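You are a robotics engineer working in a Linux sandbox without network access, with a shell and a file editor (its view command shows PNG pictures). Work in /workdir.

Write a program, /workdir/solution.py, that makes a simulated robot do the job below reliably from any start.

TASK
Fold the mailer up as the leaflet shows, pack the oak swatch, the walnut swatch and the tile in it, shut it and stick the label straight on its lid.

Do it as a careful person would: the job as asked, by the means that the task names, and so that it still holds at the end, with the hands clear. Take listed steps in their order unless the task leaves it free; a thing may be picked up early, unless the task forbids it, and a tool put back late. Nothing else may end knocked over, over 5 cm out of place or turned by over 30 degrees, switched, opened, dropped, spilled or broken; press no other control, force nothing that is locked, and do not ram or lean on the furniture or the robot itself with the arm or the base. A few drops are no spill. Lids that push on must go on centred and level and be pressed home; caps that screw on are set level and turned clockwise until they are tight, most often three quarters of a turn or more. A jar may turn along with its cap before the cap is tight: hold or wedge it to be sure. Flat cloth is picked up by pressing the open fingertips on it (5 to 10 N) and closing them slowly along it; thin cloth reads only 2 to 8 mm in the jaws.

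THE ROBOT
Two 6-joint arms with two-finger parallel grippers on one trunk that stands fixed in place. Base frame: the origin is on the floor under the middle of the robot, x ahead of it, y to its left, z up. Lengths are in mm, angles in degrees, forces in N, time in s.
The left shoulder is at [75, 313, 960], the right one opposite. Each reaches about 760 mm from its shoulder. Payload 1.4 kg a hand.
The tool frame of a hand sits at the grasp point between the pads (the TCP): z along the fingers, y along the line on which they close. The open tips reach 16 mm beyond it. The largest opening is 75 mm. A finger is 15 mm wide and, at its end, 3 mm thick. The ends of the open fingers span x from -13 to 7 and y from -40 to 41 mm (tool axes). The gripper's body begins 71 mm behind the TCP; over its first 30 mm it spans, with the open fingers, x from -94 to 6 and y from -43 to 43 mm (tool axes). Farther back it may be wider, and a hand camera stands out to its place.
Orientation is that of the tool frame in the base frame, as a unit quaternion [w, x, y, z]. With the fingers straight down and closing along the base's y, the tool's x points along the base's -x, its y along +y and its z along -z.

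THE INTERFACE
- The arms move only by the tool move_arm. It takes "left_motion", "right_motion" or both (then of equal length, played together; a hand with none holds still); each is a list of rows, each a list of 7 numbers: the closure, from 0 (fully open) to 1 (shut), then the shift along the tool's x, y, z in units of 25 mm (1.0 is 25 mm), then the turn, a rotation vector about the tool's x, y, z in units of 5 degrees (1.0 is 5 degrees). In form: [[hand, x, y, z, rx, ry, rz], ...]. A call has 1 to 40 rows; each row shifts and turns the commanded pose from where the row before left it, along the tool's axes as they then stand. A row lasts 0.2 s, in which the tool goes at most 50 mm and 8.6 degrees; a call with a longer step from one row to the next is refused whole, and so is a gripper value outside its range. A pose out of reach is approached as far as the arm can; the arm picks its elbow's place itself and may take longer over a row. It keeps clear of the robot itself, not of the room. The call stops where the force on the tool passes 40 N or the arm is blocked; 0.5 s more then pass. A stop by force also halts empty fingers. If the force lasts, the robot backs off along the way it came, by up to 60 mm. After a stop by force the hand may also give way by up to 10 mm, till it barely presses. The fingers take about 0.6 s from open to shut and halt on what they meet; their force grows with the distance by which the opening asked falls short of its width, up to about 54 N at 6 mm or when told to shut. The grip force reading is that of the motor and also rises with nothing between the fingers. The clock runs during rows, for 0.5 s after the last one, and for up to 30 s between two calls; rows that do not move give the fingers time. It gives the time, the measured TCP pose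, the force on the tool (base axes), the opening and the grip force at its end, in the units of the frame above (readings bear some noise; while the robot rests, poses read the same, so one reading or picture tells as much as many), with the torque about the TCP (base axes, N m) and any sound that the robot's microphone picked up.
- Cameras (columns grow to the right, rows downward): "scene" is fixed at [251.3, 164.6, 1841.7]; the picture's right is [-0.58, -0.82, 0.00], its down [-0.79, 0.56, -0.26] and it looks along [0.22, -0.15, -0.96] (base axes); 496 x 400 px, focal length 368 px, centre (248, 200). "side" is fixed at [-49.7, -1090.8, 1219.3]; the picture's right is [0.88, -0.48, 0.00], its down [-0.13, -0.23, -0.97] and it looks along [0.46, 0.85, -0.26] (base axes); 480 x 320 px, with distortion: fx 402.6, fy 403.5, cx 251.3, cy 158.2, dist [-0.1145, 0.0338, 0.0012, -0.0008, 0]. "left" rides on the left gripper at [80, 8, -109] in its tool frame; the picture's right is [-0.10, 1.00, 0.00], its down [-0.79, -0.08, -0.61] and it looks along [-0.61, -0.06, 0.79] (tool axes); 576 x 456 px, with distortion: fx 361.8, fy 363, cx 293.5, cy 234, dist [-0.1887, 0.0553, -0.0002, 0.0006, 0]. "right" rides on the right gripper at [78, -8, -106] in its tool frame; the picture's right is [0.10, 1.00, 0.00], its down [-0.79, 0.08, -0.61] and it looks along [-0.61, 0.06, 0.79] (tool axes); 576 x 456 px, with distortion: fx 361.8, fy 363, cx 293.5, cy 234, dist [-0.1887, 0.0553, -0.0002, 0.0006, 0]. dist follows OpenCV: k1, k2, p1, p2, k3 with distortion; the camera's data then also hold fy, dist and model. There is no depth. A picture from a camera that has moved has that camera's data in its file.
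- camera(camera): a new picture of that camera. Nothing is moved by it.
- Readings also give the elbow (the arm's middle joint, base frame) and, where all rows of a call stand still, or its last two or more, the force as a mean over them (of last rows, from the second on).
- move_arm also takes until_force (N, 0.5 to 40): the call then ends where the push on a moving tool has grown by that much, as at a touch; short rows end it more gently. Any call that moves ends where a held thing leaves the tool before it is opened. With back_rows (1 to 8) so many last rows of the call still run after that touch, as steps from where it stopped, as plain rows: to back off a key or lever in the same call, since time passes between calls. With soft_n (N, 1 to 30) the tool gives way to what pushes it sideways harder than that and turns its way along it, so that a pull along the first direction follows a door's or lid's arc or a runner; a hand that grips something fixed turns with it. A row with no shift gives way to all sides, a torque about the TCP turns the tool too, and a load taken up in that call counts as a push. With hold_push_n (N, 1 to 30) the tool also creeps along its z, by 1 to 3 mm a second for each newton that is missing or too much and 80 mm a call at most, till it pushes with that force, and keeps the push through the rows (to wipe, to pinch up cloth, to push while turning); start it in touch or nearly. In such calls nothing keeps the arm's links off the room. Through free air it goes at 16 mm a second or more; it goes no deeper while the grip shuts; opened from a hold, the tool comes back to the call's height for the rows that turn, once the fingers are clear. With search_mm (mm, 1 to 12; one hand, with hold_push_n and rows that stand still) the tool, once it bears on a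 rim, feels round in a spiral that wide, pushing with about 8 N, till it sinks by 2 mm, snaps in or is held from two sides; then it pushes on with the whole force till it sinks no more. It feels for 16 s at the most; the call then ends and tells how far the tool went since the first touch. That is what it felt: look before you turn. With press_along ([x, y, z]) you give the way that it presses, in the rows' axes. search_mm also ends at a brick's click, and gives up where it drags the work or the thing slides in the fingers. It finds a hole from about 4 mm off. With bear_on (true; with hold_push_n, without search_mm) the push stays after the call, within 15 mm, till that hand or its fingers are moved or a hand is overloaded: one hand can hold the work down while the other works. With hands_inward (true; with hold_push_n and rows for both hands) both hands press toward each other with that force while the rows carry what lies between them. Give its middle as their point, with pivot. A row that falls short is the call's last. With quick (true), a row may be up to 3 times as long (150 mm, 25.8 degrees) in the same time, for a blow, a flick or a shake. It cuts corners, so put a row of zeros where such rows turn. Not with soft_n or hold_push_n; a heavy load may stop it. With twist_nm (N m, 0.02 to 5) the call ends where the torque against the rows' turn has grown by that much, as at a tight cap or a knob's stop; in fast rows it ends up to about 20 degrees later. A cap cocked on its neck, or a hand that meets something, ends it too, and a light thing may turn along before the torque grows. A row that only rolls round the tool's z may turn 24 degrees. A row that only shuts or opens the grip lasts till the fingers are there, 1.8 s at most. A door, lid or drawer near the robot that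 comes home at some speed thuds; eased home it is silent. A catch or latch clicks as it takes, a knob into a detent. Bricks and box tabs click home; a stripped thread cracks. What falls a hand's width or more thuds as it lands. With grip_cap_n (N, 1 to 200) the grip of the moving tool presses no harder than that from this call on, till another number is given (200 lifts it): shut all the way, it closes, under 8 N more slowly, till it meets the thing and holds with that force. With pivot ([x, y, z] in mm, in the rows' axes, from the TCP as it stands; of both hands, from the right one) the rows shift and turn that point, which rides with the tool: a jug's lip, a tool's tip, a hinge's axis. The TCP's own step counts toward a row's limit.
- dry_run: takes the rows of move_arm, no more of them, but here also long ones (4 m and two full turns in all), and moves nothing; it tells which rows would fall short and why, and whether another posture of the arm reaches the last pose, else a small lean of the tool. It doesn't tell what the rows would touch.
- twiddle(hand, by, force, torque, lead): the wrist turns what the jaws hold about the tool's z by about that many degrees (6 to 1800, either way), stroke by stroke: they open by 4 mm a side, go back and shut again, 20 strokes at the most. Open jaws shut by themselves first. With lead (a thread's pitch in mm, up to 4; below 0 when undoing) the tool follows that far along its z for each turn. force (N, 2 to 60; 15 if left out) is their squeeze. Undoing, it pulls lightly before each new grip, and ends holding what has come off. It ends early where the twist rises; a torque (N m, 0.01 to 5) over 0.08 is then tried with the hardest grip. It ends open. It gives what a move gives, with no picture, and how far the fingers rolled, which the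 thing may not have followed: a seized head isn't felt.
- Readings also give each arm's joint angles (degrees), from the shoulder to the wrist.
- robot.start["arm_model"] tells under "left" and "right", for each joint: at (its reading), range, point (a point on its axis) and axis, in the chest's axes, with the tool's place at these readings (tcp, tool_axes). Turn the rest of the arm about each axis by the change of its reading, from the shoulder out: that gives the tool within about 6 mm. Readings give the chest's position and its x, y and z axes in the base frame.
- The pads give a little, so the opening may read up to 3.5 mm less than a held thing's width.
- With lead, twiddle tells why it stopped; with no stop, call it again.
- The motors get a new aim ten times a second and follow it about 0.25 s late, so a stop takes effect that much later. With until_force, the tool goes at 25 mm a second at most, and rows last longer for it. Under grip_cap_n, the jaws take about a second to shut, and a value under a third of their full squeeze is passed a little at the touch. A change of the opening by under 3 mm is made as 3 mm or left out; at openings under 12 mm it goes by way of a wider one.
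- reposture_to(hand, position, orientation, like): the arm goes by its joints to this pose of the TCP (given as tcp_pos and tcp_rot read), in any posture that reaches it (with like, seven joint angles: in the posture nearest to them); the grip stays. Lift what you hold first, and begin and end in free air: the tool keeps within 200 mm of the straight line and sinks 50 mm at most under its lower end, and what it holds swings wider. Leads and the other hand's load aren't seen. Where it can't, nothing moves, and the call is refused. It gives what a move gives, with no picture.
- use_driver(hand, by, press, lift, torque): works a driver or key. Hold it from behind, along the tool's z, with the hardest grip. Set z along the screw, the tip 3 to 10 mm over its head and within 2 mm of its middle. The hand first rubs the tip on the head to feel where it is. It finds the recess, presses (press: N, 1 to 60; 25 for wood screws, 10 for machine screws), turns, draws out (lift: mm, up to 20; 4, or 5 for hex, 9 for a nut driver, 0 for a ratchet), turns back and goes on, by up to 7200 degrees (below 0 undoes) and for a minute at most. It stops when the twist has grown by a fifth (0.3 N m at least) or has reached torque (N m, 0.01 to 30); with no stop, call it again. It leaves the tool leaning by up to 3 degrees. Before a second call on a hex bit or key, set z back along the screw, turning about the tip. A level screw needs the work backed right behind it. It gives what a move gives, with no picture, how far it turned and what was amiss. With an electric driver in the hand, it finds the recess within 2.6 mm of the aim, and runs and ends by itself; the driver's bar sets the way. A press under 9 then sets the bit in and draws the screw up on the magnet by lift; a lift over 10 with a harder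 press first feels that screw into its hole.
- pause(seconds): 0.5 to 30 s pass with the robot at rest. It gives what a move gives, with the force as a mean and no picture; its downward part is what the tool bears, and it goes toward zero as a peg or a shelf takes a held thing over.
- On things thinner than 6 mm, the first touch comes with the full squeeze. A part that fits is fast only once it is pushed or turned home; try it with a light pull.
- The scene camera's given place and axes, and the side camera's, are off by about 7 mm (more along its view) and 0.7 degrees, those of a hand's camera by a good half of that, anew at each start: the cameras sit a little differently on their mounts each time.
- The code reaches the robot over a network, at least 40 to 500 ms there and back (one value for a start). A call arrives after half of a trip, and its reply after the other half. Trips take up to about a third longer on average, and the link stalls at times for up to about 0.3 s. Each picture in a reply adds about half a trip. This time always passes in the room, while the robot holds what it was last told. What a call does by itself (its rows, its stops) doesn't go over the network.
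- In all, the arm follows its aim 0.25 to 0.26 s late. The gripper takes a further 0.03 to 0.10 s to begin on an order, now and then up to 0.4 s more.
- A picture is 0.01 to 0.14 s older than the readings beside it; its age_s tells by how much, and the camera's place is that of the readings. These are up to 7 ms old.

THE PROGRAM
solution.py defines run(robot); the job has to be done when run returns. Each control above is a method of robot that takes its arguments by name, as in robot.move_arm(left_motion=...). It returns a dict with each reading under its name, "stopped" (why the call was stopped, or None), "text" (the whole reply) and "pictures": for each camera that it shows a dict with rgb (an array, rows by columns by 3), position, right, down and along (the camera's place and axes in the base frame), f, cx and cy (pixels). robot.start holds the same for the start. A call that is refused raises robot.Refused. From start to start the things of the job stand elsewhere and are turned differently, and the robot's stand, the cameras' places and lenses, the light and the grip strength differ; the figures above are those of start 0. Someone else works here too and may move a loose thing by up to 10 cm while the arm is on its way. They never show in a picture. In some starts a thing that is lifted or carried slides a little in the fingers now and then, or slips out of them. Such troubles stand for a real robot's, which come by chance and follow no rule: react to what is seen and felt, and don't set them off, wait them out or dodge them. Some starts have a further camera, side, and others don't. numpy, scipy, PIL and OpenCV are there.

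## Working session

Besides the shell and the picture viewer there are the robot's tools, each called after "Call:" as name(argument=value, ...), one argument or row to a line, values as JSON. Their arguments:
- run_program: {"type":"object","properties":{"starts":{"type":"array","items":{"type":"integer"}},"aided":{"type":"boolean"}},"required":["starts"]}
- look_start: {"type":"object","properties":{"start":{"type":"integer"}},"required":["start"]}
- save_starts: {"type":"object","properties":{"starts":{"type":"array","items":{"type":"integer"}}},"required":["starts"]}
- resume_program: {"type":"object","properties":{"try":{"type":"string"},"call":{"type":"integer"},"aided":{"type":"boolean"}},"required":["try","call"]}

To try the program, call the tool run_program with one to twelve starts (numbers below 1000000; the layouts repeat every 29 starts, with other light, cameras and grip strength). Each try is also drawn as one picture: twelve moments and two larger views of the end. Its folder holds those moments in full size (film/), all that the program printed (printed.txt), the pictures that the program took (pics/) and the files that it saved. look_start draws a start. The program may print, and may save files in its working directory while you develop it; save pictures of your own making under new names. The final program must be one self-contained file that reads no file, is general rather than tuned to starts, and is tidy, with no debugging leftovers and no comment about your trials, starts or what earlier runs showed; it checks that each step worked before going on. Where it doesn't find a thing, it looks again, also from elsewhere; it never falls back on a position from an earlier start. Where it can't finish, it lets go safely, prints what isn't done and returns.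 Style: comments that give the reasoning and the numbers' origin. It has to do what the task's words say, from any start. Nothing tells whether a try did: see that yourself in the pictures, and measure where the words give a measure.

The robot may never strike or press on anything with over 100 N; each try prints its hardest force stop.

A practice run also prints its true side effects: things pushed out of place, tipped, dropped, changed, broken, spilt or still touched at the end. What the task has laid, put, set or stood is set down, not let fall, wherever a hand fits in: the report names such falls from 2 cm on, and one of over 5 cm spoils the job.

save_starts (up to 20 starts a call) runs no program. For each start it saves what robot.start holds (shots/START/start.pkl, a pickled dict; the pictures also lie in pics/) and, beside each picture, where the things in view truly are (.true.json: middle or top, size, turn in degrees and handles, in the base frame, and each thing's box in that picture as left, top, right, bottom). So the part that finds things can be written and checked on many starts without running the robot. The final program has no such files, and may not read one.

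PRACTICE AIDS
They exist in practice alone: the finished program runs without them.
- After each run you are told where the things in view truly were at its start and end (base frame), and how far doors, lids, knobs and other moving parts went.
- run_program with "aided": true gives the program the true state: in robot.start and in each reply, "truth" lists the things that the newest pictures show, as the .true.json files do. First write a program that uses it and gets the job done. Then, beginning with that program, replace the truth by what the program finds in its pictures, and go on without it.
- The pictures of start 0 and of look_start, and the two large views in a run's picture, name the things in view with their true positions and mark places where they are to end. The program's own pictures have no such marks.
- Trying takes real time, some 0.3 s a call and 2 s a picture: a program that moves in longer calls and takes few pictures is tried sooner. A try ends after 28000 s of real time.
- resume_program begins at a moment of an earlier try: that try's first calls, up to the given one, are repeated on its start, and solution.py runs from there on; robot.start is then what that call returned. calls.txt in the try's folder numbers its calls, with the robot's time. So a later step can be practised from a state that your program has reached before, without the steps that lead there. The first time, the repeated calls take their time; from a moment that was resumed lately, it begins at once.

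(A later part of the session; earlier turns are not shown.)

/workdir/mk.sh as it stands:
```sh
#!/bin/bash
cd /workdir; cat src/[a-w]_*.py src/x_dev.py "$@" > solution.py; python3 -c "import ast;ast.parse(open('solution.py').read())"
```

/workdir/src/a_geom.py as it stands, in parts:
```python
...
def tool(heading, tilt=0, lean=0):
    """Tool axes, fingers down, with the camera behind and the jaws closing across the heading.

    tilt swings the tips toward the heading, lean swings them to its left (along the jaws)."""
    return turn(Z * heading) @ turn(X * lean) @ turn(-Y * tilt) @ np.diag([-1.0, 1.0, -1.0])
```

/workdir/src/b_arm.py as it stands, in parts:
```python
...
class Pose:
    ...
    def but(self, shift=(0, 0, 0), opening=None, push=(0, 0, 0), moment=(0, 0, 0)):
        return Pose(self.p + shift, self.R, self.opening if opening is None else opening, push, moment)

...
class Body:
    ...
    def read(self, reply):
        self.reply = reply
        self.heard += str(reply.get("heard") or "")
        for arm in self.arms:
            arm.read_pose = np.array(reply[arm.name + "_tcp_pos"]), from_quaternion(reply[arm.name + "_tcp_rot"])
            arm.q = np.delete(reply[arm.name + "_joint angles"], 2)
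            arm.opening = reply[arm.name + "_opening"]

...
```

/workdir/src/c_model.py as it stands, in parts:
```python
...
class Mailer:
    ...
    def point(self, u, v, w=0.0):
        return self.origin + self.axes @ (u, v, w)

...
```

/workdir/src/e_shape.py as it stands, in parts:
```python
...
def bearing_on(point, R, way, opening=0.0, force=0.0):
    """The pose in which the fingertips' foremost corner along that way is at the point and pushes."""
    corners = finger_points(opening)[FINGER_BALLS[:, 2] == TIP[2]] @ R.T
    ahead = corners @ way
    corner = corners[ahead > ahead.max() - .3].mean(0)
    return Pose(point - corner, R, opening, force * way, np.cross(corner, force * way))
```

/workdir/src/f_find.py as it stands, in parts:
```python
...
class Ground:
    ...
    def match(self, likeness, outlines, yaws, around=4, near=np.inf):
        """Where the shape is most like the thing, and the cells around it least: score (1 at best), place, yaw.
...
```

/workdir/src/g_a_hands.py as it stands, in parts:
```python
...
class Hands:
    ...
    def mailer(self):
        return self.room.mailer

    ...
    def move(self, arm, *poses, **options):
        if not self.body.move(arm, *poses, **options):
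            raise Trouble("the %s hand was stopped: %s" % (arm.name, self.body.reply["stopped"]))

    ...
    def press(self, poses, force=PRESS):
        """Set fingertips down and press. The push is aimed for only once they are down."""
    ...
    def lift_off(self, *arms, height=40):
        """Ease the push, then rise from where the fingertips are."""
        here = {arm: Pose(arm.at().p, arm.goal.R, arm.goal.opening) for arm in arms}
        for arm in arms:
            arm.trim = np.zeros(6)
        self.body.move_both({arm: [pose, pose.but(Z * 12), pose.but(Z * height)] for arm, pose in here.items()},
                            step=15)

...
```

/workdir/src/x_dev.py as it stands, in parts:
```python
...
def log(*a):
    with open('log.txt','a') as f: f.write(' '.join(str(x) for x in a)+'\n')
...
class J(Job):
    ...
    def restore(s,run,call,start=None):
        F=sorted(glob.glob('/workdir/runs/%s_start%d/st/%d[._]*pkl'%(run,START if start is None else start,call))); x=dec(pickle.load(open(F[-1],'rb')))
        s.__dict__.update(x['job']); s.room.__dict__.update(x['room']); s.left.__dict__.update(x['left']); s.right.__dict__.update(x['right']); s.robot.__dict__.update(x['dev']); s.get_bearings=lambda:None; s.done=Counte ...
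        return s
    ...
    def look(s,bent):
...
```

```bash
cd /workdir && cat src/x_dev.py; grep -n "heard" src/*.py; sed -n 395,416p runs/078_start28/calls.txt | cut -c1-260
```

```text
# ---------------------------------------------------------------- dev only
import os, pickle, time, sys, glob
np.set_printoptions(precision=1, suppress=True, linewidth=200)
START = int((re.findall(r'start(\d+)', os.getcwd()) or [0])[0])
SHORT={'front':'F','back':'B','right front ear':'RFe','left front ear':'LFe','right back ear':'RBe','left back ear':'LBe','right outer':'Ro','left outer':'Lo','right top':'Rt','left top':'Lt','right inner':'Ri','left inner':'Li','lid':'lid','tuck':'tuck','right wing':'Rw','left wing':'Lw'}
def mine(n): return n[7:].replace('wall top','top').replace(' wall','').replace(' flap','').replace('lid wing','wing')
def log(*a):
    with open('log.txt','a') as f: f.write(' '.join(str(x) for x in a)+'\n')
def enc(x):
    if isinstance(x,dict): return {k:enc(v) for k,v in x.items()} if not isinstance(x,Counter) else x
    if isinstance(x,(Pose,Box,Mailer,LabelGrip)): return ('@',type(x).__name__,enc(x.__dict__))
    return x
def dec(x):
    if isinstance(x,dict) and not isinstance(x,Counter): return {k:dec(v) for k,v in x.items()}
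    if isinstance(x,tuple) and len(x)==3 and isinstance(x[0],str) and x[0]=='@':
        o=object.__new__(globals()[x[1]]); o.__dict__.update(dec(x[2])); return o
    return x
class Dev:
    def __init__(s,robot):
        s.r=robot; s.start=robot.start; s.Refused=robot.Refused; s.n=0; s.things={}; s.ang={}; s.fresh=set(); s.c=None; s.take(robot.start)
    def take(s,r):
        t=r.get('truth',[]); s.fresh=set()
        for x in (t.get('things',[]) if isinstance(t,dict) else t):
            s.things[x['name']]=x
            if x['name'].startswith('mailer ') and 'now' in x: s.ang[mine(x['name'])]=x['now']; s.fresh.add(mine(x['name']))
    def __getattr__(s,name):
        def call(**k):
            try: r=getattr(s.r,name)(**k)
            except s.Refused as e: log('!! refused',e); raise
            s.n+=1; s.take(r)
            for key,v in r.items():
                if 'reach' in key or key=='heard' and 'click' not in str(v): log('!! #%d'%s.n,key,str(v)[:160])
                elif key=='heard': log('#%d'%s.n,v)
            if r.get('stopped'): log('!! #%d stopped'%s.n,r['stopped'])
            return r
        return call
    def tomine(s,p):
        (o,y),(o2,y2)=s.c['true'],s.c['mine']; return o2+turn(Z*(y2-y))@(np.array(p,float)-o)
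    def mailer(s):
        m=s.things['mailer']; return Mailer(s.tomine([*m['centre'][:2],740]),m['yaw']+s.c['mine'][1]-s.c['true'][1],s.ang)
    def state(s):
        m=s.things.get('mailer')
        return ' '.join('%s%s%g'%(SHORT[n],'=' if n in s.fresh else '~',round(s.ang[n])) for n in SHORT if abs(s.ang.get(n,0))>=1)+(' | %g %g %g y%g t%g'%(*m['centre'],m['yaw'],m['tilt']) if m else '')
class J(Job):
    def __init__(s,robot):
        Job.__init__(s,Dev(robot)); s.tag='start'; s.V=[]; s.hook()
    def hook(s):
        play,settle,fit=Body.play,Body.settle,fit_mailer
        def logged(b,tracks,rest=0,patience=3,**o):
            r=play(b,tracks,rest,patience,**o); s.save(None)
            f=sys._getframe(1); names=[]
            while f and len(names)<9: names.append(f.f_code.co_name); f=f.f_back
            if 'travel' not in names and 'settle' not in names: s.note(tracks,[n for n in names if n not in('move','move_both','swing','logged')][0])
            return r
        def settled_(b,*arms,**o):
            r=settle(b,*arms,**o); s.note(arms,'settled'); return r
        def fitted(*a):
            r=fit(*a); s.share=r[1]; return r
        Body.play,Body.settle=logged,settled_; globals()['fit_mailer']=fitted
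    def note(s,arms,tag):
        M=s.mailer; d=s.robot
        if M: log('#%d'%d.n,tag,*['%s %s e%s F%s o%.0f'%(a.name[0],np.round(M.own(a.at().p)),np.round((a.at().p-a.goal.p)@M.axes),np.round(np.array(s.body.reply[a.name+'_ft_force'])@M.axes),a.opening) for a in arms],d.state())
    def save(s,name):
        os.makedirs('st',exist_ok=True); d=s.robot
        pickle.dump(enc(dict(job={k:v for k,v in s.__dict__.items() if k not in('robot','body','left','right','room','V','last','get_bearings')},room={k:v for k,v in s.room.__dict__.items() if k!='body'},left=s.left.__dict__,right=s.right.__dict__,dev=dict(n=d.n,things=d.things,ang=d.ang,c=d.c))),open('st/%d%s.pkl'%(d.n,name or ''),'wb'))
    def restore(s,run,call,start=None):
        F=sorted(glob.glob('/workdir/runs/%s_start%d/st/%d[._]*pkl'%(run,START if start is None else start,call))); x=dec(pickle.load(open(F[-1],'rb')))
        s.__dict__.update(x['job']); s.room.__dict__.update(x['room']); s.left.__dict__.update(x['left']); s.right.__dict__.update(x['right']); s.robot.__dict__.update(x['dev']); s.get_bearings=lambda:None; s.done=Counter(s.done)
        return s
    def picture(s,camera):
        s.last=Job.picture(s,camera); return s.last
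    def keep(s,cam,v):
        s.V.append(dict(cam=cam,data=s.last,eye=v.eye,axes=v.axes,hidden=np.packbits(v.hidden),n=s.robot.n)); return v
    def scene(s): return s.keep('scene',Job.scene(s))
    def hand_view(s,arm): return s.keep(arm.name,Job.hand_view(s,arm))
    def survey(s):
        d=s.robot; m=d.things.get('mailer'); Job.survey(s); s.V=[]
        if not s.calibrated: return
        if m: d.c=dict(true=(vec(*m['centre'][:2],740),m['yaw']),mine=(s.mailer.origin,m['yaw']+wrap(s.mailer.yaw-m['yaw'])))
        log('== cal',np.round(s.mailer.origin).astype(int),'y%.0f edge %.0f'%(s.mailer.yaw,s.room.edge))
    def perform(s,step):
        s.tag=step.method; log('>> #%d'%s.robot.n,step.name); s.V=[]
        try: Job.perform(s,step)
        except Trouble as e: log('!! trouble #%d'%s.robot.n,e); raise
        finally:
            if s.V: pickle.dump(dict(views=s.V,raw=s.robot.things,c=s.robot.c),open('in_%03d_%s.pkl'%(s.robot.n,s.tag),'wb'))
    def search(s):
        log('!! search',s.missing()); Job.search(s)
    def label_slip(s,grip,slope):
        r=Job.label_slip(s,grip,slope); log('== slip',r[0]@s.mailer.axes,'%.1f'%r[1]); return r
    def look(s,bent):
        d=s.robot; G=s.mailer; s.V=[]; t=time.process_time(); s.share=0
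        try: Job.look(s,bent)
        finally:
            M=s.mailer; T=d.mailer() if d.c else M; dy=d.c['mine'][1]-d.c['true'][1] if d.c else 0
            things={k:(d.tomine(x['centre']),x.get('yaw',0)+dy) for k,x in d.things.items() if k in SAMPLES+('label',)} if d.c else {}
            pickle.dump(dict(tag=s.tag,creases=list(bent),views=s.V,true=(T.origin,T.yaw,T.angles),fit=(M.origin,M.yaw,M.angles),guess=(G.origin,G.yaw,G.angles),raw=d.things,c=d.c,things=things),open('look_%03d_%s.pkl'%(d.n,s.tag),'wb'))
            err=['%s%+.0f'%(SHORT[k],M.angles[k]-T.angles[k]) for k in CREASES if abs(M.angles[k]-T.angles[k])>7 and k not in settled(M,())]
            if norm(M.origin-T.origin)>4 or abs(wrap(M.yaw-T.yaw))>2: err.append('pose%s%.0f'%(T.own(M.origin)[:2],wrap(M.yaw-T.yaw)))
            for k,(c,y) in things.items():
                b=s.room.things.get(k) if k!='label' else s.laid or s.label
                if b and (norm((b.centre-c)[:2])>9 or abs(wrap(b.yaw-y,180))>8): err.append('%s%s%.0f'%(k[:3],np.round(b.centre-c)[:2],wrap(b.yaw-y,180)))
            if s.share<.8: err.append('share%.2f'%s.share)
            if s.tag in('pack','nudge','gather') and s.packed: err.append(' '.join('%s%s'%(k[0],np.round(b.centre[:2]).astype(int)) for k,b in s.packed.items() if s.tag=='gather' or k==list(s.packed)[-1]))
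            if s.laid: err.append('laid%s%.1f'%(np.round(M.own(s.laid.centre)[:2]),wrap(s.laid.yaw-M.yaw)))
            log('look',s.tag,' '.join('%s=%.0f'%(SHORT[k],a) for k,a in M.angles.items() if abs(a)>=1),'| %.0f %.0f 0 y%.0f'%(*M.origin[:2],M.yaw),'off',G.own(M.origin)[:2],round(wrap(M.yaw-G.yaw),1))
            if err: log('!!',*err)
            s.save('_look')
def finish(j):
    try: j.work(); log('== DONE')
    except (Trouble,j.robot.Refused) as e:
        log('!! FAILED',e)
        if j.mailer: j.withdraw(); j.go_looking()
    log('== calls',j.robot.n,'cpu %.0f'%time.process_time())
def run(robot): finish(J(robot))
src/b_arm.py:164:        self.robot, self.heard = robot, ""
src/b_arm.py:175:        self.heard += str(reply.get("heard") or "")
src/i_fold.py:211:        self.body.heard = ""
src/i_fold.py:216:            if self.body.heard.count("click") < 2:
src/m_job.py:61:        self.room, self.least, self.heard = room, np.inf, ""
src/x_dev.py:33:                if 'reach' in key or key=='heard' and 'click' not in str(v): log('!! #%d'%s.n,key,str(v)[:160])
src/x_dev.py:34:                elif key=='heard': log('#%d'%s.n,v)
395 871.7 s move_arm
396 873.1 s move_arm
397 874.8 s move_arm
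398 876.0 s move_arm
399 877.7 s move_arm
400 878.9 s move_arm
401 880.6 s move_arm
402 888.5 s pause
403 890.5 s move_arm
404 892.7 s move_arm
405 894.5 s move_arm
406 896.8 s move_arm
407 898.8 s move_arm
408 899.8 s move_arm
409 901.5 s move_arm
410 903.0 s move_arm
411 904.2 s move_arm
412 906.0 s move_arm
413 907.8 s move_arm
414 910.0 s move_arm
415 911.9 s move_arm
416 913.6 s move_arm
```

```bash
cd /workdir && sed -n 200,297p src/g_look.py; sed -n 1,100p src/c_model.py
```

```text
    def look(self, bent):
        """Find out where everything is now. bent names the creases that the hands have been at."""
        self.go_looking()
        views = [self.scene()] + [self.hand_view(arm) for arm in self.body.arms]
        expected, open_box = self.mailer, len(latched(self.mailer)) == 12 and self.mailer.angles["lid"] < 20
        self.room.mailer, share = fit_mailer(views, expected, bent, range(-30, 31, 3))
        if bent or open_box or share < SURE:
            views += self.close_views()
            self.room.mailer, share = fit_mailer(views, self.mailer, bent, [0])
        if share < SURE:
            again = fit_mailer(views, expected, CREASES, range(0, 360, 6))
            self.room.mailer, share = max((self.mailer, share), again, key=lambda each: each[1])
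        if share < .55:
            raise Trouble("the mailer doesn't lie on its floor, or can't be made out")
        if self.mailer.angles["lid"] < 20:
            self.spot_samples(views)
        if self.mailer.angles["lid"] > 80:
            self.spot_laid_label(views[0])
        if not self.label_grip and not self.laid:
            self.spot_label(views[0])

    def spot_samples(self, views):
        """A sample that doesn't show is taken to be hidden where it was; that is checked before it is gripped."""
        mailer = self.mailer
        for name in SAMPLES:
            box, score = find_packed(views, mailer, name) if len(latched(mailer)) == 12 else (None, 0)
            if score > .33:
                self.packed[name] = Box(mailer.own(box.centre), SAMPLE, mailer.axes.T @ box.axes)
                self.room.things.pop(name, None)
            else:
                self.spot_sample(views[0], name)
                if name in self.room.things:
                    self.packed.pop(name, None)

    def spot_laid_label(self, view):
        label, score = find_label(Ground(view, self.mailer.point(0, 0, LID_TOP), (150, 150), 2))
        if score > .55 and np.abs(self.mailer.own(label.centre)).max() < 90:
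            square = Box(label.centre, LABEL, turn(Z * (self.mailer.yaw + wrap(label.yaw - self.mailer.yaw, 90))))
            self.laid = fit_top(view, whiteness(view), square, (5, 3, 2)) or square

    def view_of(self, arm, target):
        """A picture of that spot from the hand's camera; None if the hand finds no way there."""
        for height, aside, back in product((240, 190), (0, 50, -50, 100, -100), (130, 60, 240)):
            place = target + Z * height - back * turn(Z * (arm.outward(target)[0] + aside))[:, 0]
            if self.room.margin(arm, [self.aimed(place, target)]) > 20 and self.view_from(arm, place, target):
                return self.hand_view(arm)
        return None

    def search(self):
        """Look for what is missing: with the hands out of the scene camera's way, then with their own cameras."""
        room = self.room
        for arm in self.body.arms:
            self.view_from(arm, (ASIDE[0][0], arm.side * ASIDE[0][1], 990), vec(330, arm.side * 480, room.top))
        views = [self.scene()]
        self.spot_missing(views[0], .05)
        rows = (450, 200, -200, -450)[::-1 if self.missing() == ["label"] else 1]
        for y, x in product(rows, room.edge + vec(70, 190, 310, 430)):
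            view = self.missing() and self.view_of(self.left if y > 0 else self.right, vec(x, y, room.top))
            if view:
                views.append(view)
                self.spot_missing(view, .05)
        for hidden, view in product((.2, .4, .6), views):
            self.spot_missing(view, hidden)
        self.go_looking()
        if self.missing():
            raise Trouble("the %s is nowhere to be seen" % self.missing()[0])

    def travel(self, arm, pose):
        """Someone may move the mailer while a hand is on its way to it."""
        self.room.travel(arm, pose)
        if self.unchecked:
            self.unchecked, view = False, self.scene()
            sightings = [Sighting(view)]
            here, other = (refine(sightings, start, CREASES, reaches) for start, reaches in (
                (self.mailer, (3, 2)), (place_mailer(view, self.mailer, range(-30, 31, 3)), (12, 8, 5, 3))))
            if strokes_between(self.mailer, other) > .1 and merit(sightings, other) > merit(sightings, here) + 100:
                self.room.mailer = other
                raise Trouble("the mailer has been moved")

    def withdraw(self):
        """After a mishap: set down a sample that is still held, let go of the card, and back away."""
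        self.unchecked = False
        for arm in self.body.arms:
            self.body.anchor(arm)
        if self.taken_from and self.left.opening > SAMPLE[1] - 6:
            with suppress(Trouble):
                self.travel(self.left, self.taken_from.but(Z * 40, 0))
                self.set_down(self.taken_from.but(opening=0), 60)
        self.taken_from = None
        for arm in self.body.arms:
            here = arm.at().but(opening=0 if arm is self.right and self.label_grip else min(arm.opening + 25, FULL_OPENING))
            if here.p[2] < self.room.top + 220:
                ways = [[here, here.back(50), here.back(50).but(Z * 30)], [here, here.but(Z * 50)], [here]]
                way = next(way for way in ways if len(way) == 1 or all(arm.solve(pose, spare=1) is not None for pose in way))
                with suppress(Trouble):
                    self.body.move(arm, here, rest=2, grip_cap_n=200)
                    self.body.move(arm, *way, step=12)

# ---------------------------------------------------------------- the mailer
# Its own axes, from the middle of its floor: u to the right as seen from the front wall, v toward
# the lid, w up. The die-cut outline was traced from close pictures of the flat blank.

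CARD = 2.6                      # thickness
HALF_LENGTH, HALF_WIDTH, WALL = 93.3, 56.5, 63.2       # between the creases
EAR_HINGE, WING_HINGE, LID_HINGE, TUCK_HINGE = 90.0, 82.0, 119.7, 229.3
SIDE_EDGE, TUCK_EDGE = 225.0, 286.0
RIM_SPACING = 5.0               # of the points that stand for its outline


def both_halves(right_half):
    return right_half + [(-u, v) for u, v in reversed(right_half)]


def panels():
    """name: (parent, a point of its crease, the flat direction away from that crease, outline)"""
    found = {
        "floor": (None, (0, 0), (0, 1), both_halves([(93.3, -56.5), (93.3, 56.5)])),
        "front": ("floor", (0, -56.5), (0, -1),
                  both_halves([(0.1, -109), (5, -110.3), (8.7, -114), (10, -119), (90, -119), (90, -56.5)])),
        "back": ("floor", (0, 56.5), (0, 1), both_halves([(90, 56.5), (90, 119.7)])),
        "lid": ("back", (0, LID_HINGE), (0, 1), both_halves([(82, LID_HINGE), (82, TUCK_HINGE)])),
        "tuck": ("lid", (0, TUCK_HINGE), (0, 1),
                 both_halves([(77, TUCK_HINGE), (77, 265), (74, 275), (66, 283), (55, 286)])),
    }
    ear = [(90, 59.5), (142, 59.5), (142, 102), (118, 116), (90, 117.5)]
    for side, s in (("right", 1), ("left", -1)):
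        for name, parent, crease, outline in (
                ("front ear", "front", 90, [(u, -v) for u, v in ear]),
                ("back ear", "back", 90, ear),
                ("outer", "floor", 93.3, [(93.3, -57), (156.4, -57), (156.4, 57), (93.3, 57)]),
                ("top", side + " outer", 156.4, [(156.4, -55), (163.1, -55), (163.1, 55), (156.4, 55)]),
                ("inner", side + " top", 163.1,
                 [(163.1, -53.5), (225, -50.5), (225, -39), (227, -39), (227, -19), (225, -19), (225, 19),
                  (227, 19), (227, 39), (225, 39), (225, 50.5), (163.1, 53.5)]),
                ("wing", "lid", 82, [(82, 122), (98, 128), (112, 138), (124, 152), (136, 170), (137, 204),
                                     (82, 223)])):
            found[side + " " + name] = (parent, (s * crease, 0), (s, 0), [(s * u, v) for u, v in outline])
    return found


PANELS = panels()
NAMES = list(PANELS)
CREASES = NAMES[1:]


def panel_map():
    """Which panel each square millimetre of the flat blank belongs to (-1: none)."""
    grid = np.full((440, 480), -1, np.int16)
    for i, name in enumerate(NAMES):
        corners = np.round((np.array(PANELS[name][3]) + (240, 130)) * 16).astype(np.int32)
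        cv2.fillPoly(grid, [corners], i, shift=4)
    return grid


def outline_points():
    """Points along each panel's rim: their panel, flat place and outward direction."""
    owner, places, normals = [], [], []
    for i, name in enumerate(NAMES):
        corners = np.array(PANELS[name][3], float)
        sense = np.sign(cv2.contourArea(corners.astype(np.float32), oriented=True))
        for a, b in zip(corners, np.roll(corners, -1, 0)):
            count = int(round(norm(b - a) / RIM_SPACING))
            for k in range(count):
                along = unit(b - a)
                owner.append(i)
                places.append([*(a + (b - a) * (k + .5) / count), 0])
                normals.append([sense * along[1], -sense * along[0], 0])
    return np.array(owner), np.array(places), np.array(normals)


PANEL_MAP = panel_map()
RIM_OWNER, RIM_PLACE, RIM_NORMAL = outline_points()
OUTER_RIM = PANEL_MAP[tuple((RIM_PLACE + 6 * RIM_NORMAL + (240.5, 130.5, 0)).astype(int).T[1::-1])] < 0


class Mailer:
    """Where the mailer lies and how far each crease is folded (0 flat, 90 as in the finished box)."""

    def __init__(self, origin, yaw, angles=None):
        self.origin, self.yaw = np.array(origin, float), float(yaw)     # origin lies on the table top
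        self.angles = dict.fromkeys(CREASES, 0.0) | dict(angles or {})
        self.axes, self.known_frames = turn(Z * yaw), None

    def folded(self, angles):
        return Mailer(self.origin, self.yaw, self.angles | angles)

    def shifted(self, dx, dy, dyaw):
        return Mailer(self.origin + (dx, dy, 0), self.yaw + dyaw, self.angles)

    def toward(self, other, t):
        return Mailer(self.origin + (other.origin - self.origin) * t, self.yaw + (other.yaw - self.yaw) * t,
                      self.angles)

    def nearest(self, place):
        """That place, with its yaw counted the short way round from here."""
        return Mailer(place.origin, self.yaw + wrap(place.yaw - self.yaw), self.angles)
```

```bash
cd /workdir && cat > rs.py <<'EOF'
import re,sys,glob
for run in sys.argv[1:]:
  for d in sorted(glob.glob('/workdir/runs/%s_start*'%run),key=lambda s:int(s.split('start')[-1])):
    L=open(d+'/log.txt').read().split('\n'); out=[]; cur=None
    for l in L:
        m=re.match(r'>> #(\d+) roll up the (\w)',l)
        if m: cur=dict(s=m.group(2).upper(),ev=[],n=int(m.group(1))); out.append(cur); continue
        if l.startswith('>>') or l.startswith('look'): cur=None
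        if cur is None: continue
        if 'click' in l: cur['ev'].append('C'*l.count('click')); continue
        m=re.match(r'#(\d+) (\w+) (\w) ',l)
        if m and m.group(3)==cur['s'].lower():
            A=dict(re.findall(r' (\w+)[=~](-?\d+)',l)); s=cur['s']
            t,i,o=[int(A.get(s+k,0)) for k in 'tio']
            if t+i>165 and m.group(2) in('roll_to','roll_side','latch','let_go'):
                e='%d/%d'%(t,i)
                if not cur['ev'] or cur['ev'][-1].split(':')[-1]!=e: cur['ev'].append(m.group(2)[0:1].replace('r','')+(':' if m.group(2)[0]!='r' else '')+e)
    print(d.split('/')[-1][4:].replace('start',''),' | '.join(c['s']+' '+' '.join(c['ev']) for c in out))
EOF
python3 rs.py 074 075 078; grep -h -m3 click runs/078_start27/log.txt
```

```text
4 L 73/99 70/109 CC 80/100 l:81/99 | R 72/108 73/107 CC 84/97 l:84/96
6 L 74/98 73/100 CC 80/100 l:81/99 l:94/86 | R 80/88 69/111 CC 81/99 l:81/98 l:95/86
7 L 71/103 70/109 CC 81/99 l:81/98 l:91/90 | R 76/92 70/110 CC 81/99 l:81/98 l:90/91
8 L 74/96 70/111 73/107 CC 86/94 l:92/89 | R 76/104 CC 81/100 85/96 l:85/95 l:90/89
9 L 79/102 CC 81/100 85/95 l:85/94 l:89/91 | R 78/92 72/108 74/106 CC 84/97 l:84/96 l:87/94
10 L 76/94 75/105 76/105 CC 81/100 l:81/99 l:93/88 | R 75/96 70/110 CC 82/98 l:82/97 l:91/90
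11 L 77/93 72/108 CC 81/100 l:81/98 l:82/97 | R 80/88 CC 81/100 86/94 l:86/93 l:89/91
12 L 70/106 70/110 76/105 CC 83/97 l:83/96 l:87/94 | R 75/95 71/109 CC 81/99 l:81/98 l:92/88
13 L 71/103 70/108 69/109 69/110 l:79/100 CC l:81/98 | R 75/95 72/108 CC 80/100 l:80/99 l:93/88
14 L 72/108 CC 81/100 l:81/99 l:91/89 | R 70/110 78/102 CC 83/97 l:83/96 l:95/86
15 L 70/109 71/110 80/100 CC 84/97 l:83/96 l:84/96 | R 79/90 78/92 CC 81/100 l:81/98
16 L 78/90 69/111 80/100 CC 83/97 l:84/96 | R CC 80/100 81/99 86/95 l:86/94 l:95/86
17 L 72/101 70/109 CC 81/100 l:81/99 l:86/94 | R 78/91 74/97 CC 80/100 l:80/99 l:84/96
18 L 74/106 CC 80/100 l:80/99 l:94/86 | R 76/94 72/108 CC 81/100 l:81/98 l:92/88
19 L 76/94 73/107 CC 80/100 l:80/99 l:87/94 | R 75/96 71/109 CC 80/100 l:81/99 l:81/98
20 L CC 80/100 87/94 l:86/93 l:93/88 | R 79/90 76/93 CC 80/100 l:81/99 l:93/87
0 L 71/104 70/109 CC 81/100 l:81/98 l:84/97 | R 77/92 CC 81/99 l:81/98 l:94/87
21 L 70/107 70/109 CC 81/99 l:81/98 | R 72/108 78/102 CC 83/98 l:83/97 l:91/89
22 L 76/93 73/107 74/107 74/106 l:77/102 l:78/102 78/101 CC l:90/90 | R 79/90 77/94 CC 80/100 l:80/99 l:94/87
23 L 78/92 69/111 73/107 CC 83/97 | R 80/88 69/111 CC 81/100 l:81/99 l:83/96
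24 L 72/101 70/108 78/102 CC 84/96 l:84/95 | R 70/108 70/110 71/109 CC 80/100 l:80/99 l:84/97
25 L 75/95 70/111 79/102 CC 81/99 l:81/98 l:84/96 | R 77/103 78/102 CC 81/99 l:81/98 l:88/91
26 L 84/83 79/90 CC 81/100 l:81/98 l:86/94 | R 83/84 79/90 CC 81/99 l:81/98 l:92/89
27 L 75/95 74/106 CC 81/99 l:81/98 l:94/86 | R 76/93 70/110 CC 81/100 l:81/98 l:94/86
28 L 72/102 71/104 70/109 l:69/109 l:70/109 l:70/108 | R 77/92 70/110 74/106 CC 87/94 l:86/94
#392 click, click
#463 click, click
```

```bash
cd /workdir && sed -n 1,199p src/h_move.py | sed -n 120,199p; sed -n 160,313p src/b_arm.py
```

```text
                return pose
        return None

    def draw_nearer(self, name):
        """Hook the fingertips behind a sample that can't be gripped where it lies, and draw it toward the shoulder."""
        box, arm = self.room.things[name], self.left
        out, far = arm.outward(box.centre)
        way = turn(Z * out)[:, 0]
        behind = box.centre + way * (np.abs(way @ box.axes) @ box.half + 18) - Z * 3
        for tilt in (30, 38, 46, 54):
            hook = bearing_on(behind, tool(out, tilt), -Z, 24)
            if far > 450 and self.room.margin(arm, [hook, hook.but(Z * 25)], (name, "table")) > 3:
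                self.approach(arm, hook, Z * 25, within=2)
                self.move(arm, hook.but(-way * 85), hook.but(-way * 70 + Z * 30), step=10)
                self.room.things[name] = Box(box.centre - way * 70, SAMPLE, box.axes)
                return
        raise Trouble("the %s is out of reach" % name)

    def take_sample(self, name, pose):
        """Someone may have moved it while the hand was on its way, so look once more from just above it."""
        arm, box = self.left, self.room.things[name]
        self.travel(arm, pose.but(Z * 28))
        seen, score = find_sample(Ground(self.hand_view(arm), box.centre + Z * SAMPLE[2] / 2, (80, 80), 2), name, True)
        there = score > .25 and norm(seen.centre - box.centre) < 14 and abs(wrap(seen.yaw - box.yaw, 180)) < 20
        # If the scene camera has found it at the same place once again, that counts.
        if not there and norm(self.doubted.get(name, 0) - box.centre) > 5:
            self.doubted[name] = box.centre
            del self.room.things[name]
            raise Trouble("the %s has been moved" % name)
        self.move(arm, pose, step=15, rest=1)
        self.body.settle(arm, within=1.5)
        self.move(arm, pose.but(opening=25), rest=4, grip_cap_n=10)
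        self.move(arm, pose.but(opening=0), rest=1, grip_cap_n=200)
        del self.room.things[name]
        if not SAMPLE[1] - 6 < arm.opening < 66:
            self.move(arm, pose.but(), pose.but(Z * 28), step=15)
            raise Trouble("the fingers missed the " + name)
        self.taken_from = pose

    def check_held(self, name):
        if self.left.opening < SAMPLE[1] - 8:
            raise Trouble("the %s slipped out of the fingers" % name)

    def parking_place(self, name, busy):
        """The nearest free spot at which the left hand can take the sample up again with ease."""
        room, arm, box = self.room, self.left, self.room.things[name]
        others = [room.things[other].centre for other in SAMPLES if other != name and other in room.things]
        spots = np.array([(x, y, box.centre[2]) for x in np.arange(max(room.edge + 60, 350), 620, 15)
                          for y in np.arange(250, room.table.centre[1] + room.table.half[1] - 60, 15)])
        spots = spots[np.linalg.norm((spots - arm.shoulder)[:, :2], axis=1) < 570]
        clear = np.linalg.norm(spots[:, None] - busy, axis=2).min(1)
        free = clear > 62
        for other in others:
            free &= np.linalg.norm(spots - other, axis=1) > 90
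        cost = np.linalg.norm(spots - box.centre, axis=1) + 4 * np.maximum(100 - clear, 0)
        return spots[free][np.argsort(cost[free])]

    def park(self, name, busy):
        """Carry a sample aside, low over the table, and leave it pointing away from the shoulder."""
        room, arm, box = self.room, self.left, self.room.things[name]
        grasp = self.sample_grasp(name)
        if grasp is None:
            return self.draw_nearer(name)
        heading = bearing(grasp.R[:, 1]) - 90
        boxes = {key: each for key, each in room.obstacles().items() if key != name}
        for spot in self.parking_place(name, busy)[:60]:
            swivel = wrap(arm.outward(spot)[0] - heading)
            way = [grasp.swung(box.centre, Z * swivel * t).but((spot - box.centre) * t + Z * 28, 0)
                   for t in np.linspace(0, 1, 5)]
            end = way[-1].but(-Z * 28, 60)
            if min(room.margin(arm, way[1:], boxes=boxes) + 4, room.margin(arm, [end], ("table",), boxes=boxes)) > 6:
                break
        else:
            raise Trouble("there is no room to set the %s aside" % name)
        self.take_sample(name, grasp)
        self.move(arm, *way, step=20)
        self.check_held(name)
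        self.set_down(end, 60)
        self.move(arm, end.but(Z * 28), step=15)
        room.things[name] = Box(spot, SAMPLE, turn(Z * (box.yaw + swivel)))
class Body:
    """Both arms: turns poses of the fingertips into rows and keeps track of the readings."""

    def __init__(self, robot):
        self.robot, self.heard = robot, ""
        self.left, self.right = self.arms = Arm("left"), Arm("right")
        self.read(robot.start)
        for arm in self.arms:
            self.anchor(arm)

    def other(self, arm):
        return self.right if arm is self.left else self.left

    def read(self, reply):
        self.reply = reply
        self.heard += str(reply.get("heard") or "")
        for arm in self.arms:
            arm.read_pose = np.array(reply[arm.name + "_tcp_pos"]), from_quaternion(reply[arm.name + "_tcp_rot"])
            arm.q = np.delete(reply[arm.name + "_joint angles"], 2)
            arm.opening = reply[arm.name + "_opening"]

    @staticmethod
    def anchor(arm):
        """Rows count from the last commanded pose; after a stop that is where the hand stands."""
        opening, arm.goal = arm.goal.opening if arm.goal else arm.opening, None
        arm.aim, arm.goal, arm.trim = arm.read_pose, arm.at().but(opening=opening), np.zeros(6)

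    def send(self, tracks, **options):
        motions = {}
        for arm, track in tracks.items():
            rows = motions[arm.name + "_motion"] = []
            for q, opening in track:
                (p0, R0), (p1, R1) = arm.aim, arm.chain(q)[:2]
                closure = float(np.clip(1 - opening / FULL_OPENING, 0, 1))
                rows.append([closure, *(R0.T @ (p1 - p0) / 25).tolist(), *(rotvec(R0.T @ R1) / 5).tolist()])
                arm.aim = p1, R1
        self.read(self.robot.move_arm(**motions, **options))

    def shortfall(self, arm):
        """By how many mm the last call's rows were out of the arm's reach."""
        said = " ".join(str(text) for key, text in self.reply.items() if arm.name in key and "out of reach" in key)
        return max(map(float, re.findall(r"short by ([\d.]+) mm", said)), default=np.inf) + .1 if said else 0

    def play(self, tracks, rest=0, patience=3, **options):
        """Send each arm through its list of (joint aims, opening). True if it got to the end, or nearly."""
        tracks = same_length(tracks, rest)
        count = max(map(len, tracks.values()))
        for first in range(0, count, 40):
            self.send({arm: track[first:first + 40] for arm, track in tracks.items()}, **options)
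            why = self.reply["stopped"] or ""
            row = re.search(r"row (\d+)", why)
            if row and patience and "blocked" not in why:
                # A brief knock, or card sliding out between the fingers, ends a call and makes both arms let up.
                return self.carry_on(tracks, first + max(int(row[1]) - 2, 0), self.arms, patience - 1)
            short = [arm for arm in tracks if self.shortfall(arm)]
            if why or any(self.shortfall(arm) > 25 for arm in short):
                for arm in self.arms if why else short:
                    self.anchor(arm)
                return False
            for arm in short:
                arm.aim = arm.read_pose
            if short and first + 40 < count:
                return self.carry_on(tracks, first + 40, short, patience)
        return True

    def carry_on(self, tracks, row, behind, patience):
        """Go on from that row, once the arms that have fallen behind have caught up."""
        ahead, catching_up = {}, {}
        for arm in self.arms:
            ahead[arm] = tracks[arm][row:] if arm in tracks else [(arm.joints(*arm.aim), arm.goal.opening)]
            if arm in behind:
                arm.aim = arm.read_pose
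            aim, opening = ahead[arm][0]
            catching_up[arm] = [(q, opening) for q in self.between(arm, arm.joints(*arm.aim), aim, 15)]
        return self.play({arm: track + ahead[arm] for arm, track in same_length(catching_up).items()}, 0, patience)

    def track(self, arm, poses, step):
        """Joint aims along straight lines through the poses, at most step mm a row."""
        track, here = [], arm.goal
        q = arm.joints(*arm.aim)
        for goal in poses:
            count = int(np.ceil(max(1, norm(goal.p - here.p) / step, norm(rotvec(here.R.T @ goal.R)) / 7,
                                    norm(goal.push - here.push) / 5)))
            for i in range(1, count + 1):
                pose = here.toward(goal, i / count)
                aim = arm.solve(pose, spare=0)
                if aim is None:
                    raise Trouble("the %s hand can't reach %s" % (arm.name, np.round(pose.p)))
                aim = aim + arm.yielding(aim, pose) + arm.trim
                track += [(a, pose.opening) for a in self.between(arm, q, aim)]
                q = aim
            here = goal
        arm.goal = here
        return track

    @staticmethod
    def between(arm, q0, q1, step=45, angle=8):
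        """Joint aims from q0 to q1, close enough for the limits of a row (50 mm, 8.6 degrees)."""
        count = 1
        while True:
            aims = [q0 + (q1 - q0) * i / count for i in range(count + 1)]
            poses = [arm.chain(q)[:2] for q in aims]
            worst = max(max(norm(b[0] - a[0]) / step, norm(rotvec(a[1].T @ b[1])) / angle)
                        for a, b in zip(poses, poses[1:]))
            if worst <= 1:
                return aims[1:]
            count = max(count + 1, int(np.ceil(count * worst)))

    def move(self, arm, *poses, step=25, rest=0, **options):
        """Straight lines through the poses."""
        return self.play({arm: self.track(arm, poses, step)}, rest, **options)

    def move_both(self, goals, step=25, rest=0):
        """Straight lines for each arm, in step with each other."""
        tracks = {arm: self.track(arm, poses, step) for arm, poses in goals.items()}
        count = max(map(len, tracks.values()))
        return self.play({arm: [track[i * len(track) // count] for i in range(count)]
                          for arm, track in tracks.items()}, rest)

    def swing(self, arm, *poses, rest=0):
        """Through free air by the joints, which can't run into a joint's limit on the way."""
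        q, track = arm.joints(*arm.aim), []
        for pose in poses:
            aim = arm.solve(pose, spare=0)
            if aim is None:
                raise Trouble("the %s hand can't reach %s" % (arm.name, np.round(pose.p)))
            track += [(a, pose.opening) for a in self.between(arm, q, aim)]
            q = aim
        arm.goal, arm.trim = poses[-1], np.zeros(6)
        return self.play({arm: track}, rest)

    def pause(self, seconds):
        self.read(self.robot.pause(seconds=seconds))

    def settle(self, *arms, within=1.2, rounds=4, only=np.eye(3), most=25):
        """Aim beyond the goal by what friction and load keep the tips short of it; returns what is left.

        Tips that bear on something are only corrected along the given directions."""
        def miss(arm):
            return np.transpose(only) @ (only @ (arm.goal.p - arm.at().p))

        for _ in range(rounds):
            short = {arm: miss(arm) for arm in arms if norm(miss(arm)) > within}
            for arm, way in short.items():
                here = arm.at()
                wanted = arm.solve(Pose(here.p + way * min(1, most / norm(way)), arm.goal.R), spare=-3)
                now = arm.solve(here, spare=-3)
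                if wanted is not None and now is not None:
                    trim = arm.trim + wanted - now
                    # At some 4 mm a newton, 35 mm keep the push on whatever blocks the tips under 10 N.
                    arm.trim = trim * min(1, 35 / max(norm(arm.chain(now + trim)[0] - arm.chain(now)[0]), 1))
            if not short or not self.move_both({arm: [arm.goal] for arm in short}, rest=1):
                break
        return max(norm(miss(arm)) for arm in arms)
```

```bash
cd /workdir && sed -n 1,62p src/h_move.py; grep -n "def bearing_on" -A12 src/*.py; cat e42.py | head -20
```

```text
# ---------------------------------------------------------------- making room

STROKE = vec(100, 100, 32)          # the most that one stroke shifts and turns the blank
GRIP_SPOTS = np.array([(u, v, CARD) for u in range(-210, 211, 30) for v in range(-90, 271, 30)
                       if PANEL_MAP[v + 116:v + 145, u + 226:u + 255].min() >= 0])


def strokes_between(a, b):
    return max(norm((b.origin - a.origin)[:2]) / STROKE[0], abs(b.yaw - a.yaw) / STROKE[2])


def stations(route, per_stroke=4):
    """Places of the mailer along a route."""
    places = []
    for a, b in zip(route, route[1:]):
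        count = int(np.ceil(per_stroke * strokes_between(a, b))) + 1
        places += [a.toward(b, (i + 1) / count) for i in range(count)]
    return places


def footprint(places):
    return np.vstack([place.origin + RIM_PLACE[::3] @ place.axes.T + Z * 8 for place in places])


class Mover(Looker):
    """Sets samples aside and slides the flat blank to where both hands can work on it."""

    def route(self, goal):
        """The shortest way for the blank that keeps it on the table and off the feeder and the leaflet."""
        room, start = self.room, self.mailer
        fixed = [box for name, box in room.things.items() if name not in SAMPLES]

        def clearance(places):
            rim = footprint(places)
            # The blank's weight centres 45 mm behind the middle of its floor.
            return min([box.distance(rim).min() for box in fixed]
                       + [place.point(0, 45)[0] - room.edge - 20 for place in places])

        short = wrap(goal.yaw - start.yaw)
        routes = []
        for swivel in (short, short - 360 * np.sign(short))[:1 + (abs(short) > 130)]:
            end = Mailer(goal.origin, start.yaw + swivel, start.angles)
            routes += [[start, end]]
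            routes += [[start, Mailer((x, y, goal.origin[2]), start.yaw + share * swivel), end]
                       for x in np.linspace(max(room.edge + 50, 340), min(room.edge + 200, 520), 5)
                       for y in range(-70, 180, 40) for share in (0, .25, .5, .75, 1)]
        routes.sort(key=lambda route: sum(map(strokes_between, route, route[1:])) + .2 * len(route))
        enough, best = min(25, clearance([start]) - 1, clearance([goal]) - 1), (-np.inf, None)
        for route in routes:
            best = max(best, (clearance(stations(route)), route), key=lambda each: each[0])
            if best[0] >= enough:
                break
        return best[1]

    def pressing(self, arm, spot, places):
        """Poses of shut fingers that ride on a spot of the blank through those places."""
        points = [place.point(*spot) for place in places]
        R = tool(arm.outward(np.mean(points, 0))[0] * .7, max(reaching(arm, p) for p in points))
        return [bearing_on(p, R, -Z) for p in points]

    def grip_spots(self, places):
src/e_shape.py:190:def bearing_on(point, R, way, opening=0.0, force=0.0):
src/e_shape.py-191-    """The pose in which the fingertips' foremost corner along that way is at the point and pushes."""
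src/e_shape.py-192-    corners = finger_points(opening)[FINGER_BALLS[:, 2] == TIP[2]] @ R.T
src/e_shape.py-193-    ahead = corners @ way
src/e_shape.py-194-    corner = corners[ahead > ahead.max() - .3].mean(0)
src/e_shape.py-195-    return Pose(point - corner, R, opening, force * way, np.cross(corner, force * way))
def run(robot):
    j=J(robot).restore('075',236)
    f=Hands.feel_table
    def g(s,*a):
        r=f(s,*a); log('== feel',r); return r
    Hands.feel_table=g
    j.perform(next(j.lacking())); j.look(["back", "lid", "tuck"])
```

```bash
cd /workdir && sed -n 1,124p src/g_a_hands.py
```

```text
# ---------------------------------------------------------------- what the hands do

PRESS = 18          # N on the card: enough for friction to hold it, and well short of the 40 N stop
FRICTION = .55      # of card on the table
KEPT = .595         # the share of a bend that a crease keeps ...
CREEP = 7           # ... once it has been held for so many seconds
STARTED = 11        # degrees at which a fingertip gets under a flap


def crease_moment(name, angle):
    """N mm that hold a crease at that angle: all of the first 12 degrees is spring, and 40 % of the rest."""
    length = np.ptp(np.array(PANELS[name][3]) @ np.abs(PANELS[name][2][::-1]))
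    return np.sign(angle) * length * .02 * min(abs(angle), 7 + .4 * abs(angle))


def reaching(arm, p, least=0):
    """The tilt that a hand facing away from its shoulder needs to get down at p."""
    return float(np.clip((arm.outward(p)[1] - 420) / 4.4, least, 38))


class Hands:
    """The strokes that the job is made of."""

    def __init__(self, robot):
        self.robot = robot
        self.body = Body(robot)
        self.left, self.right = self.body.arms
        self.room = Room(self.body)
        self.packed = {}        # name: Box, in the mailer's axes, of each sample that lies in it
        self.done = Counter()   # how often the steps that leave little to be seen have been done
        self.taken_from = None  # the grasp in which the left hand took the sample that it holds
        self.label_grip = None  # how the right hand holds the label

    @property
    def mailer(self):
        return self.room.mailer

    def expect(self, angles):
        self.room.mailer = self.mailer.folded(angles)

    def move(self, arm, *poses, **options):
        if not self.body.move(arm, *poses, **options):
            raise Trouble("the %s hand was stopped: %s" % (arm.name, self.body.reply["stopped"]))

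    def dwell(self):
        self.body.pause(CREEP)

    def travel(self, arm, pose):
        self.room.travel(arm, pose)

    def go_home(self, *arms):
        for arm in arms:
            if norm(arm.at().p - arm.home().p) > 30:
                self.travel(arm, arm.home())

    def approach(self, arm, pose, way=Z * 35, within=1.2):
        """Travel to a place that far off the pose, then go straight in and settle."""
        self.travel(arm, pose.but(way))
        self.body.settle(arm, within=6, rounds=2)
        self.move(arm, pose, step=15, rest=1)
        if self.body.settle(arm, within=within) > 9:
            raise Trouble("something is in the %s hand's way" % arm.name)

    def feel_table(self, arm, pose):
        """Touch the table at the pose, and return by how much it lies higher than reckoned.

        A fingertip that rubs on it as it slides forward digs in like a chisel, so millimetres count."""
        self.approach(arm, pose.but(Z * 6), Z * 22, within=2)
        self.move(arm, pose.but(push=-Z * 6), step=3, rest=2)
        return Z * np.clip((arm.at().p - pose.p)[2], -2, 5)

    def press(self, poses, force=PRESS):
        """Set fingertips down and press. The push is aimed for only once they are down."""
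        for arm, pose in poses.items():
            self.travel(arm, pose.but(Z * 35))
        self.body.move_both({arm: [pose.but(Z * 6)] for arm, pose in poses.items()}, step=15, rest=1)
        self.body.settle(*poses, within=2.5, rounds=2)
        self.body.move_both({arm: [pose.but(push=-Z * 3), pose.but(push=-Z * force)]
                             for arm, pose in poses.items()}, step=4, rest=1)

    def lift_off(self, *arms, height=40):
        """Ease the push, then rise from where the fingertips are."""
        here = {arm: Pose(arm.at().p, arm.goal.R, arm.goal.opening) for arm in arms}
        for arm in arms:
            arm.trim = np.zeros(6)
        self.body.move_both({arm: [pose, pose.but(Z * 12), pose.but(Z * height)] for arm, pose in here.items()},
                            step=15)

    def set_down(self, pose, opening, push=3):
        """Lower what the left hand holds until the ground bears it, and let go."""
        arm = self.left
        self.move(arm, pose.but(Z * 22, 0), step=15, rest=1)
        self.body.settle(arm)
        self.move(arm, pose.but(Z * 4, 0), pose.but(opening=0, push=-Z * push), step=6, rest=1)
        if (arm.at().p - pose.p)[2] > 5:
            # Caught on a neighbour's edge: sideways it slips off that, and shoves the neighbour aside.
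            self.move(arm, *[pose.but(pose.R[:, 1] * aside, 0, -Z * 3) for aside in (10, -10, 0)], step=4, rest=1)
        self.move(arm, arm.goal.but(), arm.goal.but(opening=opening), rest=2)
        self.taken_from = None

    def start_flap(self, name):
        """Raise a flat flap's edge far enough to get a fingertip under it.

        One fingertip stands on the card behind the crease and the other pad squeezes the flap's edge.
        Rocking about the first bends the crease by 34 degrees, of which 13 stay."""
        arm, crease = self.left, Crease(self.mailer, name)
        pivot = crease.flat(-22, flap_depth(name) + 4.5 - FULL_OPENING, CARD / 2)
        # The less the hand tilts, the more of the pad's end is down beside the card's edge.
        tilt = next((tilt for tilt in (2, 6, 10, 15)
                     if self.room.margin(arm, [crease.pose(pivot + Z * 40, 88, tilt, 75, 1)]) > 12), 20)

        def span(angle, width, opening, force, share=1.0):
            pose = crease.pose(pivot, angle, tilt, width, 1, -Z * force)
            return pose.but(opening=opening, push=pose.push, moment=share * pose.moment)

        self.approach(arm, span(88, 75, 75, 0).but(Z * 6))
        self.move(arm, span(88, 75, 75, 3, .5), span(88, 75, 75, 20, .7), step=4, rest=1)
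        free = span(128, 68, 75, 0)
        self.body.move(arm, span(88, 73, 50, 20, .7), span(88, 71, 50, 21, .7), span(88, 70, 50, 22, .7),
                       span(105, 69, 50, 22), span(128, 68, 50, 22), span(128.5, 68, 50, 20), span(128, 68, 75, 18),
                       free, grip_cap_n=14)
        self.move(arm, free.but(Z * 30), grip_cap_n=200)
        self.expect({name: 14})
```

```bash
cd /workdir && ls runs/078_start28/st/*_look.pkl | sed 's/.*\///' | sort -n | tr '\n' ' '; cat > e43.py <<'EOF'
def run(robot):
    j=J(robot).restore('078',CALL)
    arm=j.left; mailer=j.mailer
    for v,force in ((0,19),(-29,19),(29,19),(0,28),(-29,28),(29,28)):
        j.body.heard=''
        log('== try',v,force)
        j.press({arm: bearing_on(mailer.point(-88 * arm.side, v, 67), tool(mailer.yaw + 90, 5), -Z)}, 10)
        j.move(arm, arm.goal.but(push=-Z * force), rest=3)
        j.lift_off(arm)
        if j.body.heard.count('click')>=2: break
    j.look(())
EOF
```

```text
58_look.pkl 80_look.pkl 100_look.pkl 116_look.pkl 131_look.pkl 148_look.pkl 170_look.pkl 212_look.pkl 231_look.pkl 264_look.pkl 283_look.pkl 327_look.pkl 373_look.pkl 428_look.pkl 450_look.pkl 504_look.pkl 533_look.pkl 573_look.pkl 618_look.pkl 652_look.pkl 673_look.pkl 688_look.pkl 703_look.pkl 731_look.pkl 766_look.pkl 792_look.pkl 822_look.pkl 833_look.pkl 844_look.pkl 859_look.pkl 888_look.pkl 899_look.pkl 914_look.pkl 940_look.pkl 974_look.pkl 1003_look.pkl 1031_look.pkl 1050_look.pkl 1081_look.pkl 1099_look.pkl 1145_look.pkl 
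```

```bash
cd /workdir && sed -i 's/CALL/428/' e43.py && ./mk.sh e43.py
```

```text
(no output)
```

Call:
resume_program(
  try="078_start28",
  call=428,
  aided=true,
)

```text
start 28: the program ran to its end; ended at 1017 s after 46 calls; force stops 1, the hardest at 40 N; side effects: none; picture: runs/079_start28/film.png
truly, at the start (base frame, mm): mailer middle [332.0, 24.0, 741.0], turned -87.0 degrees; oak swatch middle [568.0, 296.0, 748.0], turned 144.0 degrees; mailer inside top [336.0, 24.0, 743.0], turned -87.0 degrees; walnut swatch middle [284.0, 295.0, 748.0], turned 113.0 degrees; tile middle [292.0, 408.0, 748.0], turned 107.0 degrees; label middle [395.0, -359.0, 815.0], turned -64.0 degrees; mailer left inner wall middle [322.0, 218.0, 741.0], turned to 0.0 degrees (shut 90.0, open 0.0); mailer right front ear middle [252.0, -96.0, 741.0], turned to -0.0 degrees (shut 90.0, open 0.0); mailer front wall middle [245.0, 19.0, 741.0], turned to 0.0 degrees (shut 90.0, open 0.0); mailer left wall top middle [323.0, 183.0, 741.0], turned to 0.0 degrees (shut 90.0, open 0.0); mailer right outer wall middle [339.0, -101.0, 741.0], turned to -0.0 degrees (shut 90.0, open 0.0); mailer left outer wall middle [325.0, 149.0, 741.0], turned to -0.0 degrees (shut 90.0, open 0.0); mailer right wall top middle [341.0, -136.0, 741.0], turned to 0.0 degrees (shut 90.0, open 0.0); mailer left front ear middle [239.0, 134.0, 741.0], turned to -0.0 degrees (shut 90.0, open 0.0); mailer right inner wall middle [343.0, -170.0, 741.0], turned to 0.0 degrees (shut 90.0, open 0.0); mailer left back ear middle [412.0, 143.0, 741.0], turned to 0.0 degrees (shut 90.0, open 0.0)
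truly, at the end (base frame, mm): mailer middle [411.0, 34.0, 741.0], turned -78.0 degrees; oak swatch middle [595.0, 374.0, 748.0], turned -172.0 degrees; mailer inside top [415.0, 35.0, 743.0], turned -78.0 degrees; walnut swatch middle [363.0, 463.0, 748.0], turned -152.0 degrees; tile middle [292.0, 408.0, 748.0], turned 107.0 degrees; label middle [395.0, -359.0, 815.0], turned -64.0 degrees; label feeder middle [439.0, -338.0, 777.0], turned -64.0 degrees; mailer left lid wing middle [487.0, 157.0, 841.0], turned to -1.2 degrees (shut 90.0, open 0.0); mailer left wall top middle [393.0, 122.0, 806.0], turned to 69.9 degrees (shut 90.0, open 0.0); mailer left outer wall middle [392.0, 125.0, 773.0], turned to 89.7 degrees (shut 90.0, open 0.0); mailer left front ear middle [360.0, 115.0, 773.0], turned to 89.5 degrees (shut 90.0, open 0.0); mailer left inner wall middle [394.0, 118.0, 776.0], turned to 107.2 degrees (shut 90.0, open 0.0); mailer left back ear middle [424.0, 129.0, 773.0], turned to 89.5 degrees (shut 90.0, open 0.0); mailer right inner wall middle [451.0, -156.0, 742.0], turned to 0.2 degrees (shut 90.0, open 0.0); mailer right front ear middle [397.0, -62.0, 773.0], turned to 88.3 degrees (shut 90.0, open 0.0); mailer right wall top middle [444.0, -123.0, 742.0], turned to -0.3 degrees (shut 90.0, open 0.0)
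truly, parts that move: mailer left inner wall turns from 90 (shut) to 0 (open) degrees: 0 at the start, 0 to 109.1 on the way, 107.2 at the end; mailer right front ear turns from 90 (shut) to 0 (open) degrees: -0 at the start, -19.8 to 148.8 on the way, 88.3 at the end; mailer front wall turns from 90 (shut) to 0 (open) degrees: 0 at the start, 0 to 143.6 on the way, 85.9 at the end; mailer left wall top turns from 90 (shut) to 0 (open) degrees: 0 at the start, -0.4 to 98.4 on the way, 69.9 at the end; mailer right outer wall turns from 90 (shut) to 0 (open) degrees: -0 at the start, -8.1 to 4.7 on the way, 0.4 at the end; mailer left outer wall turns from 90 (shut) to 0 (open) degrees: -0 at the start, -6.8 to 90.4 on the way, 89.7 at the end; mailer right wall top turns from 90 (shut) to 0 (open) degrees: 0 at the start, -0.4 to 2.3 on the way, -0.3 at the end; mailer left front ear turns from 90 (shut) to 0 (open) degrees: -0 at the start, -19.8 to 149.2 on the way, 89.5 at the end
```

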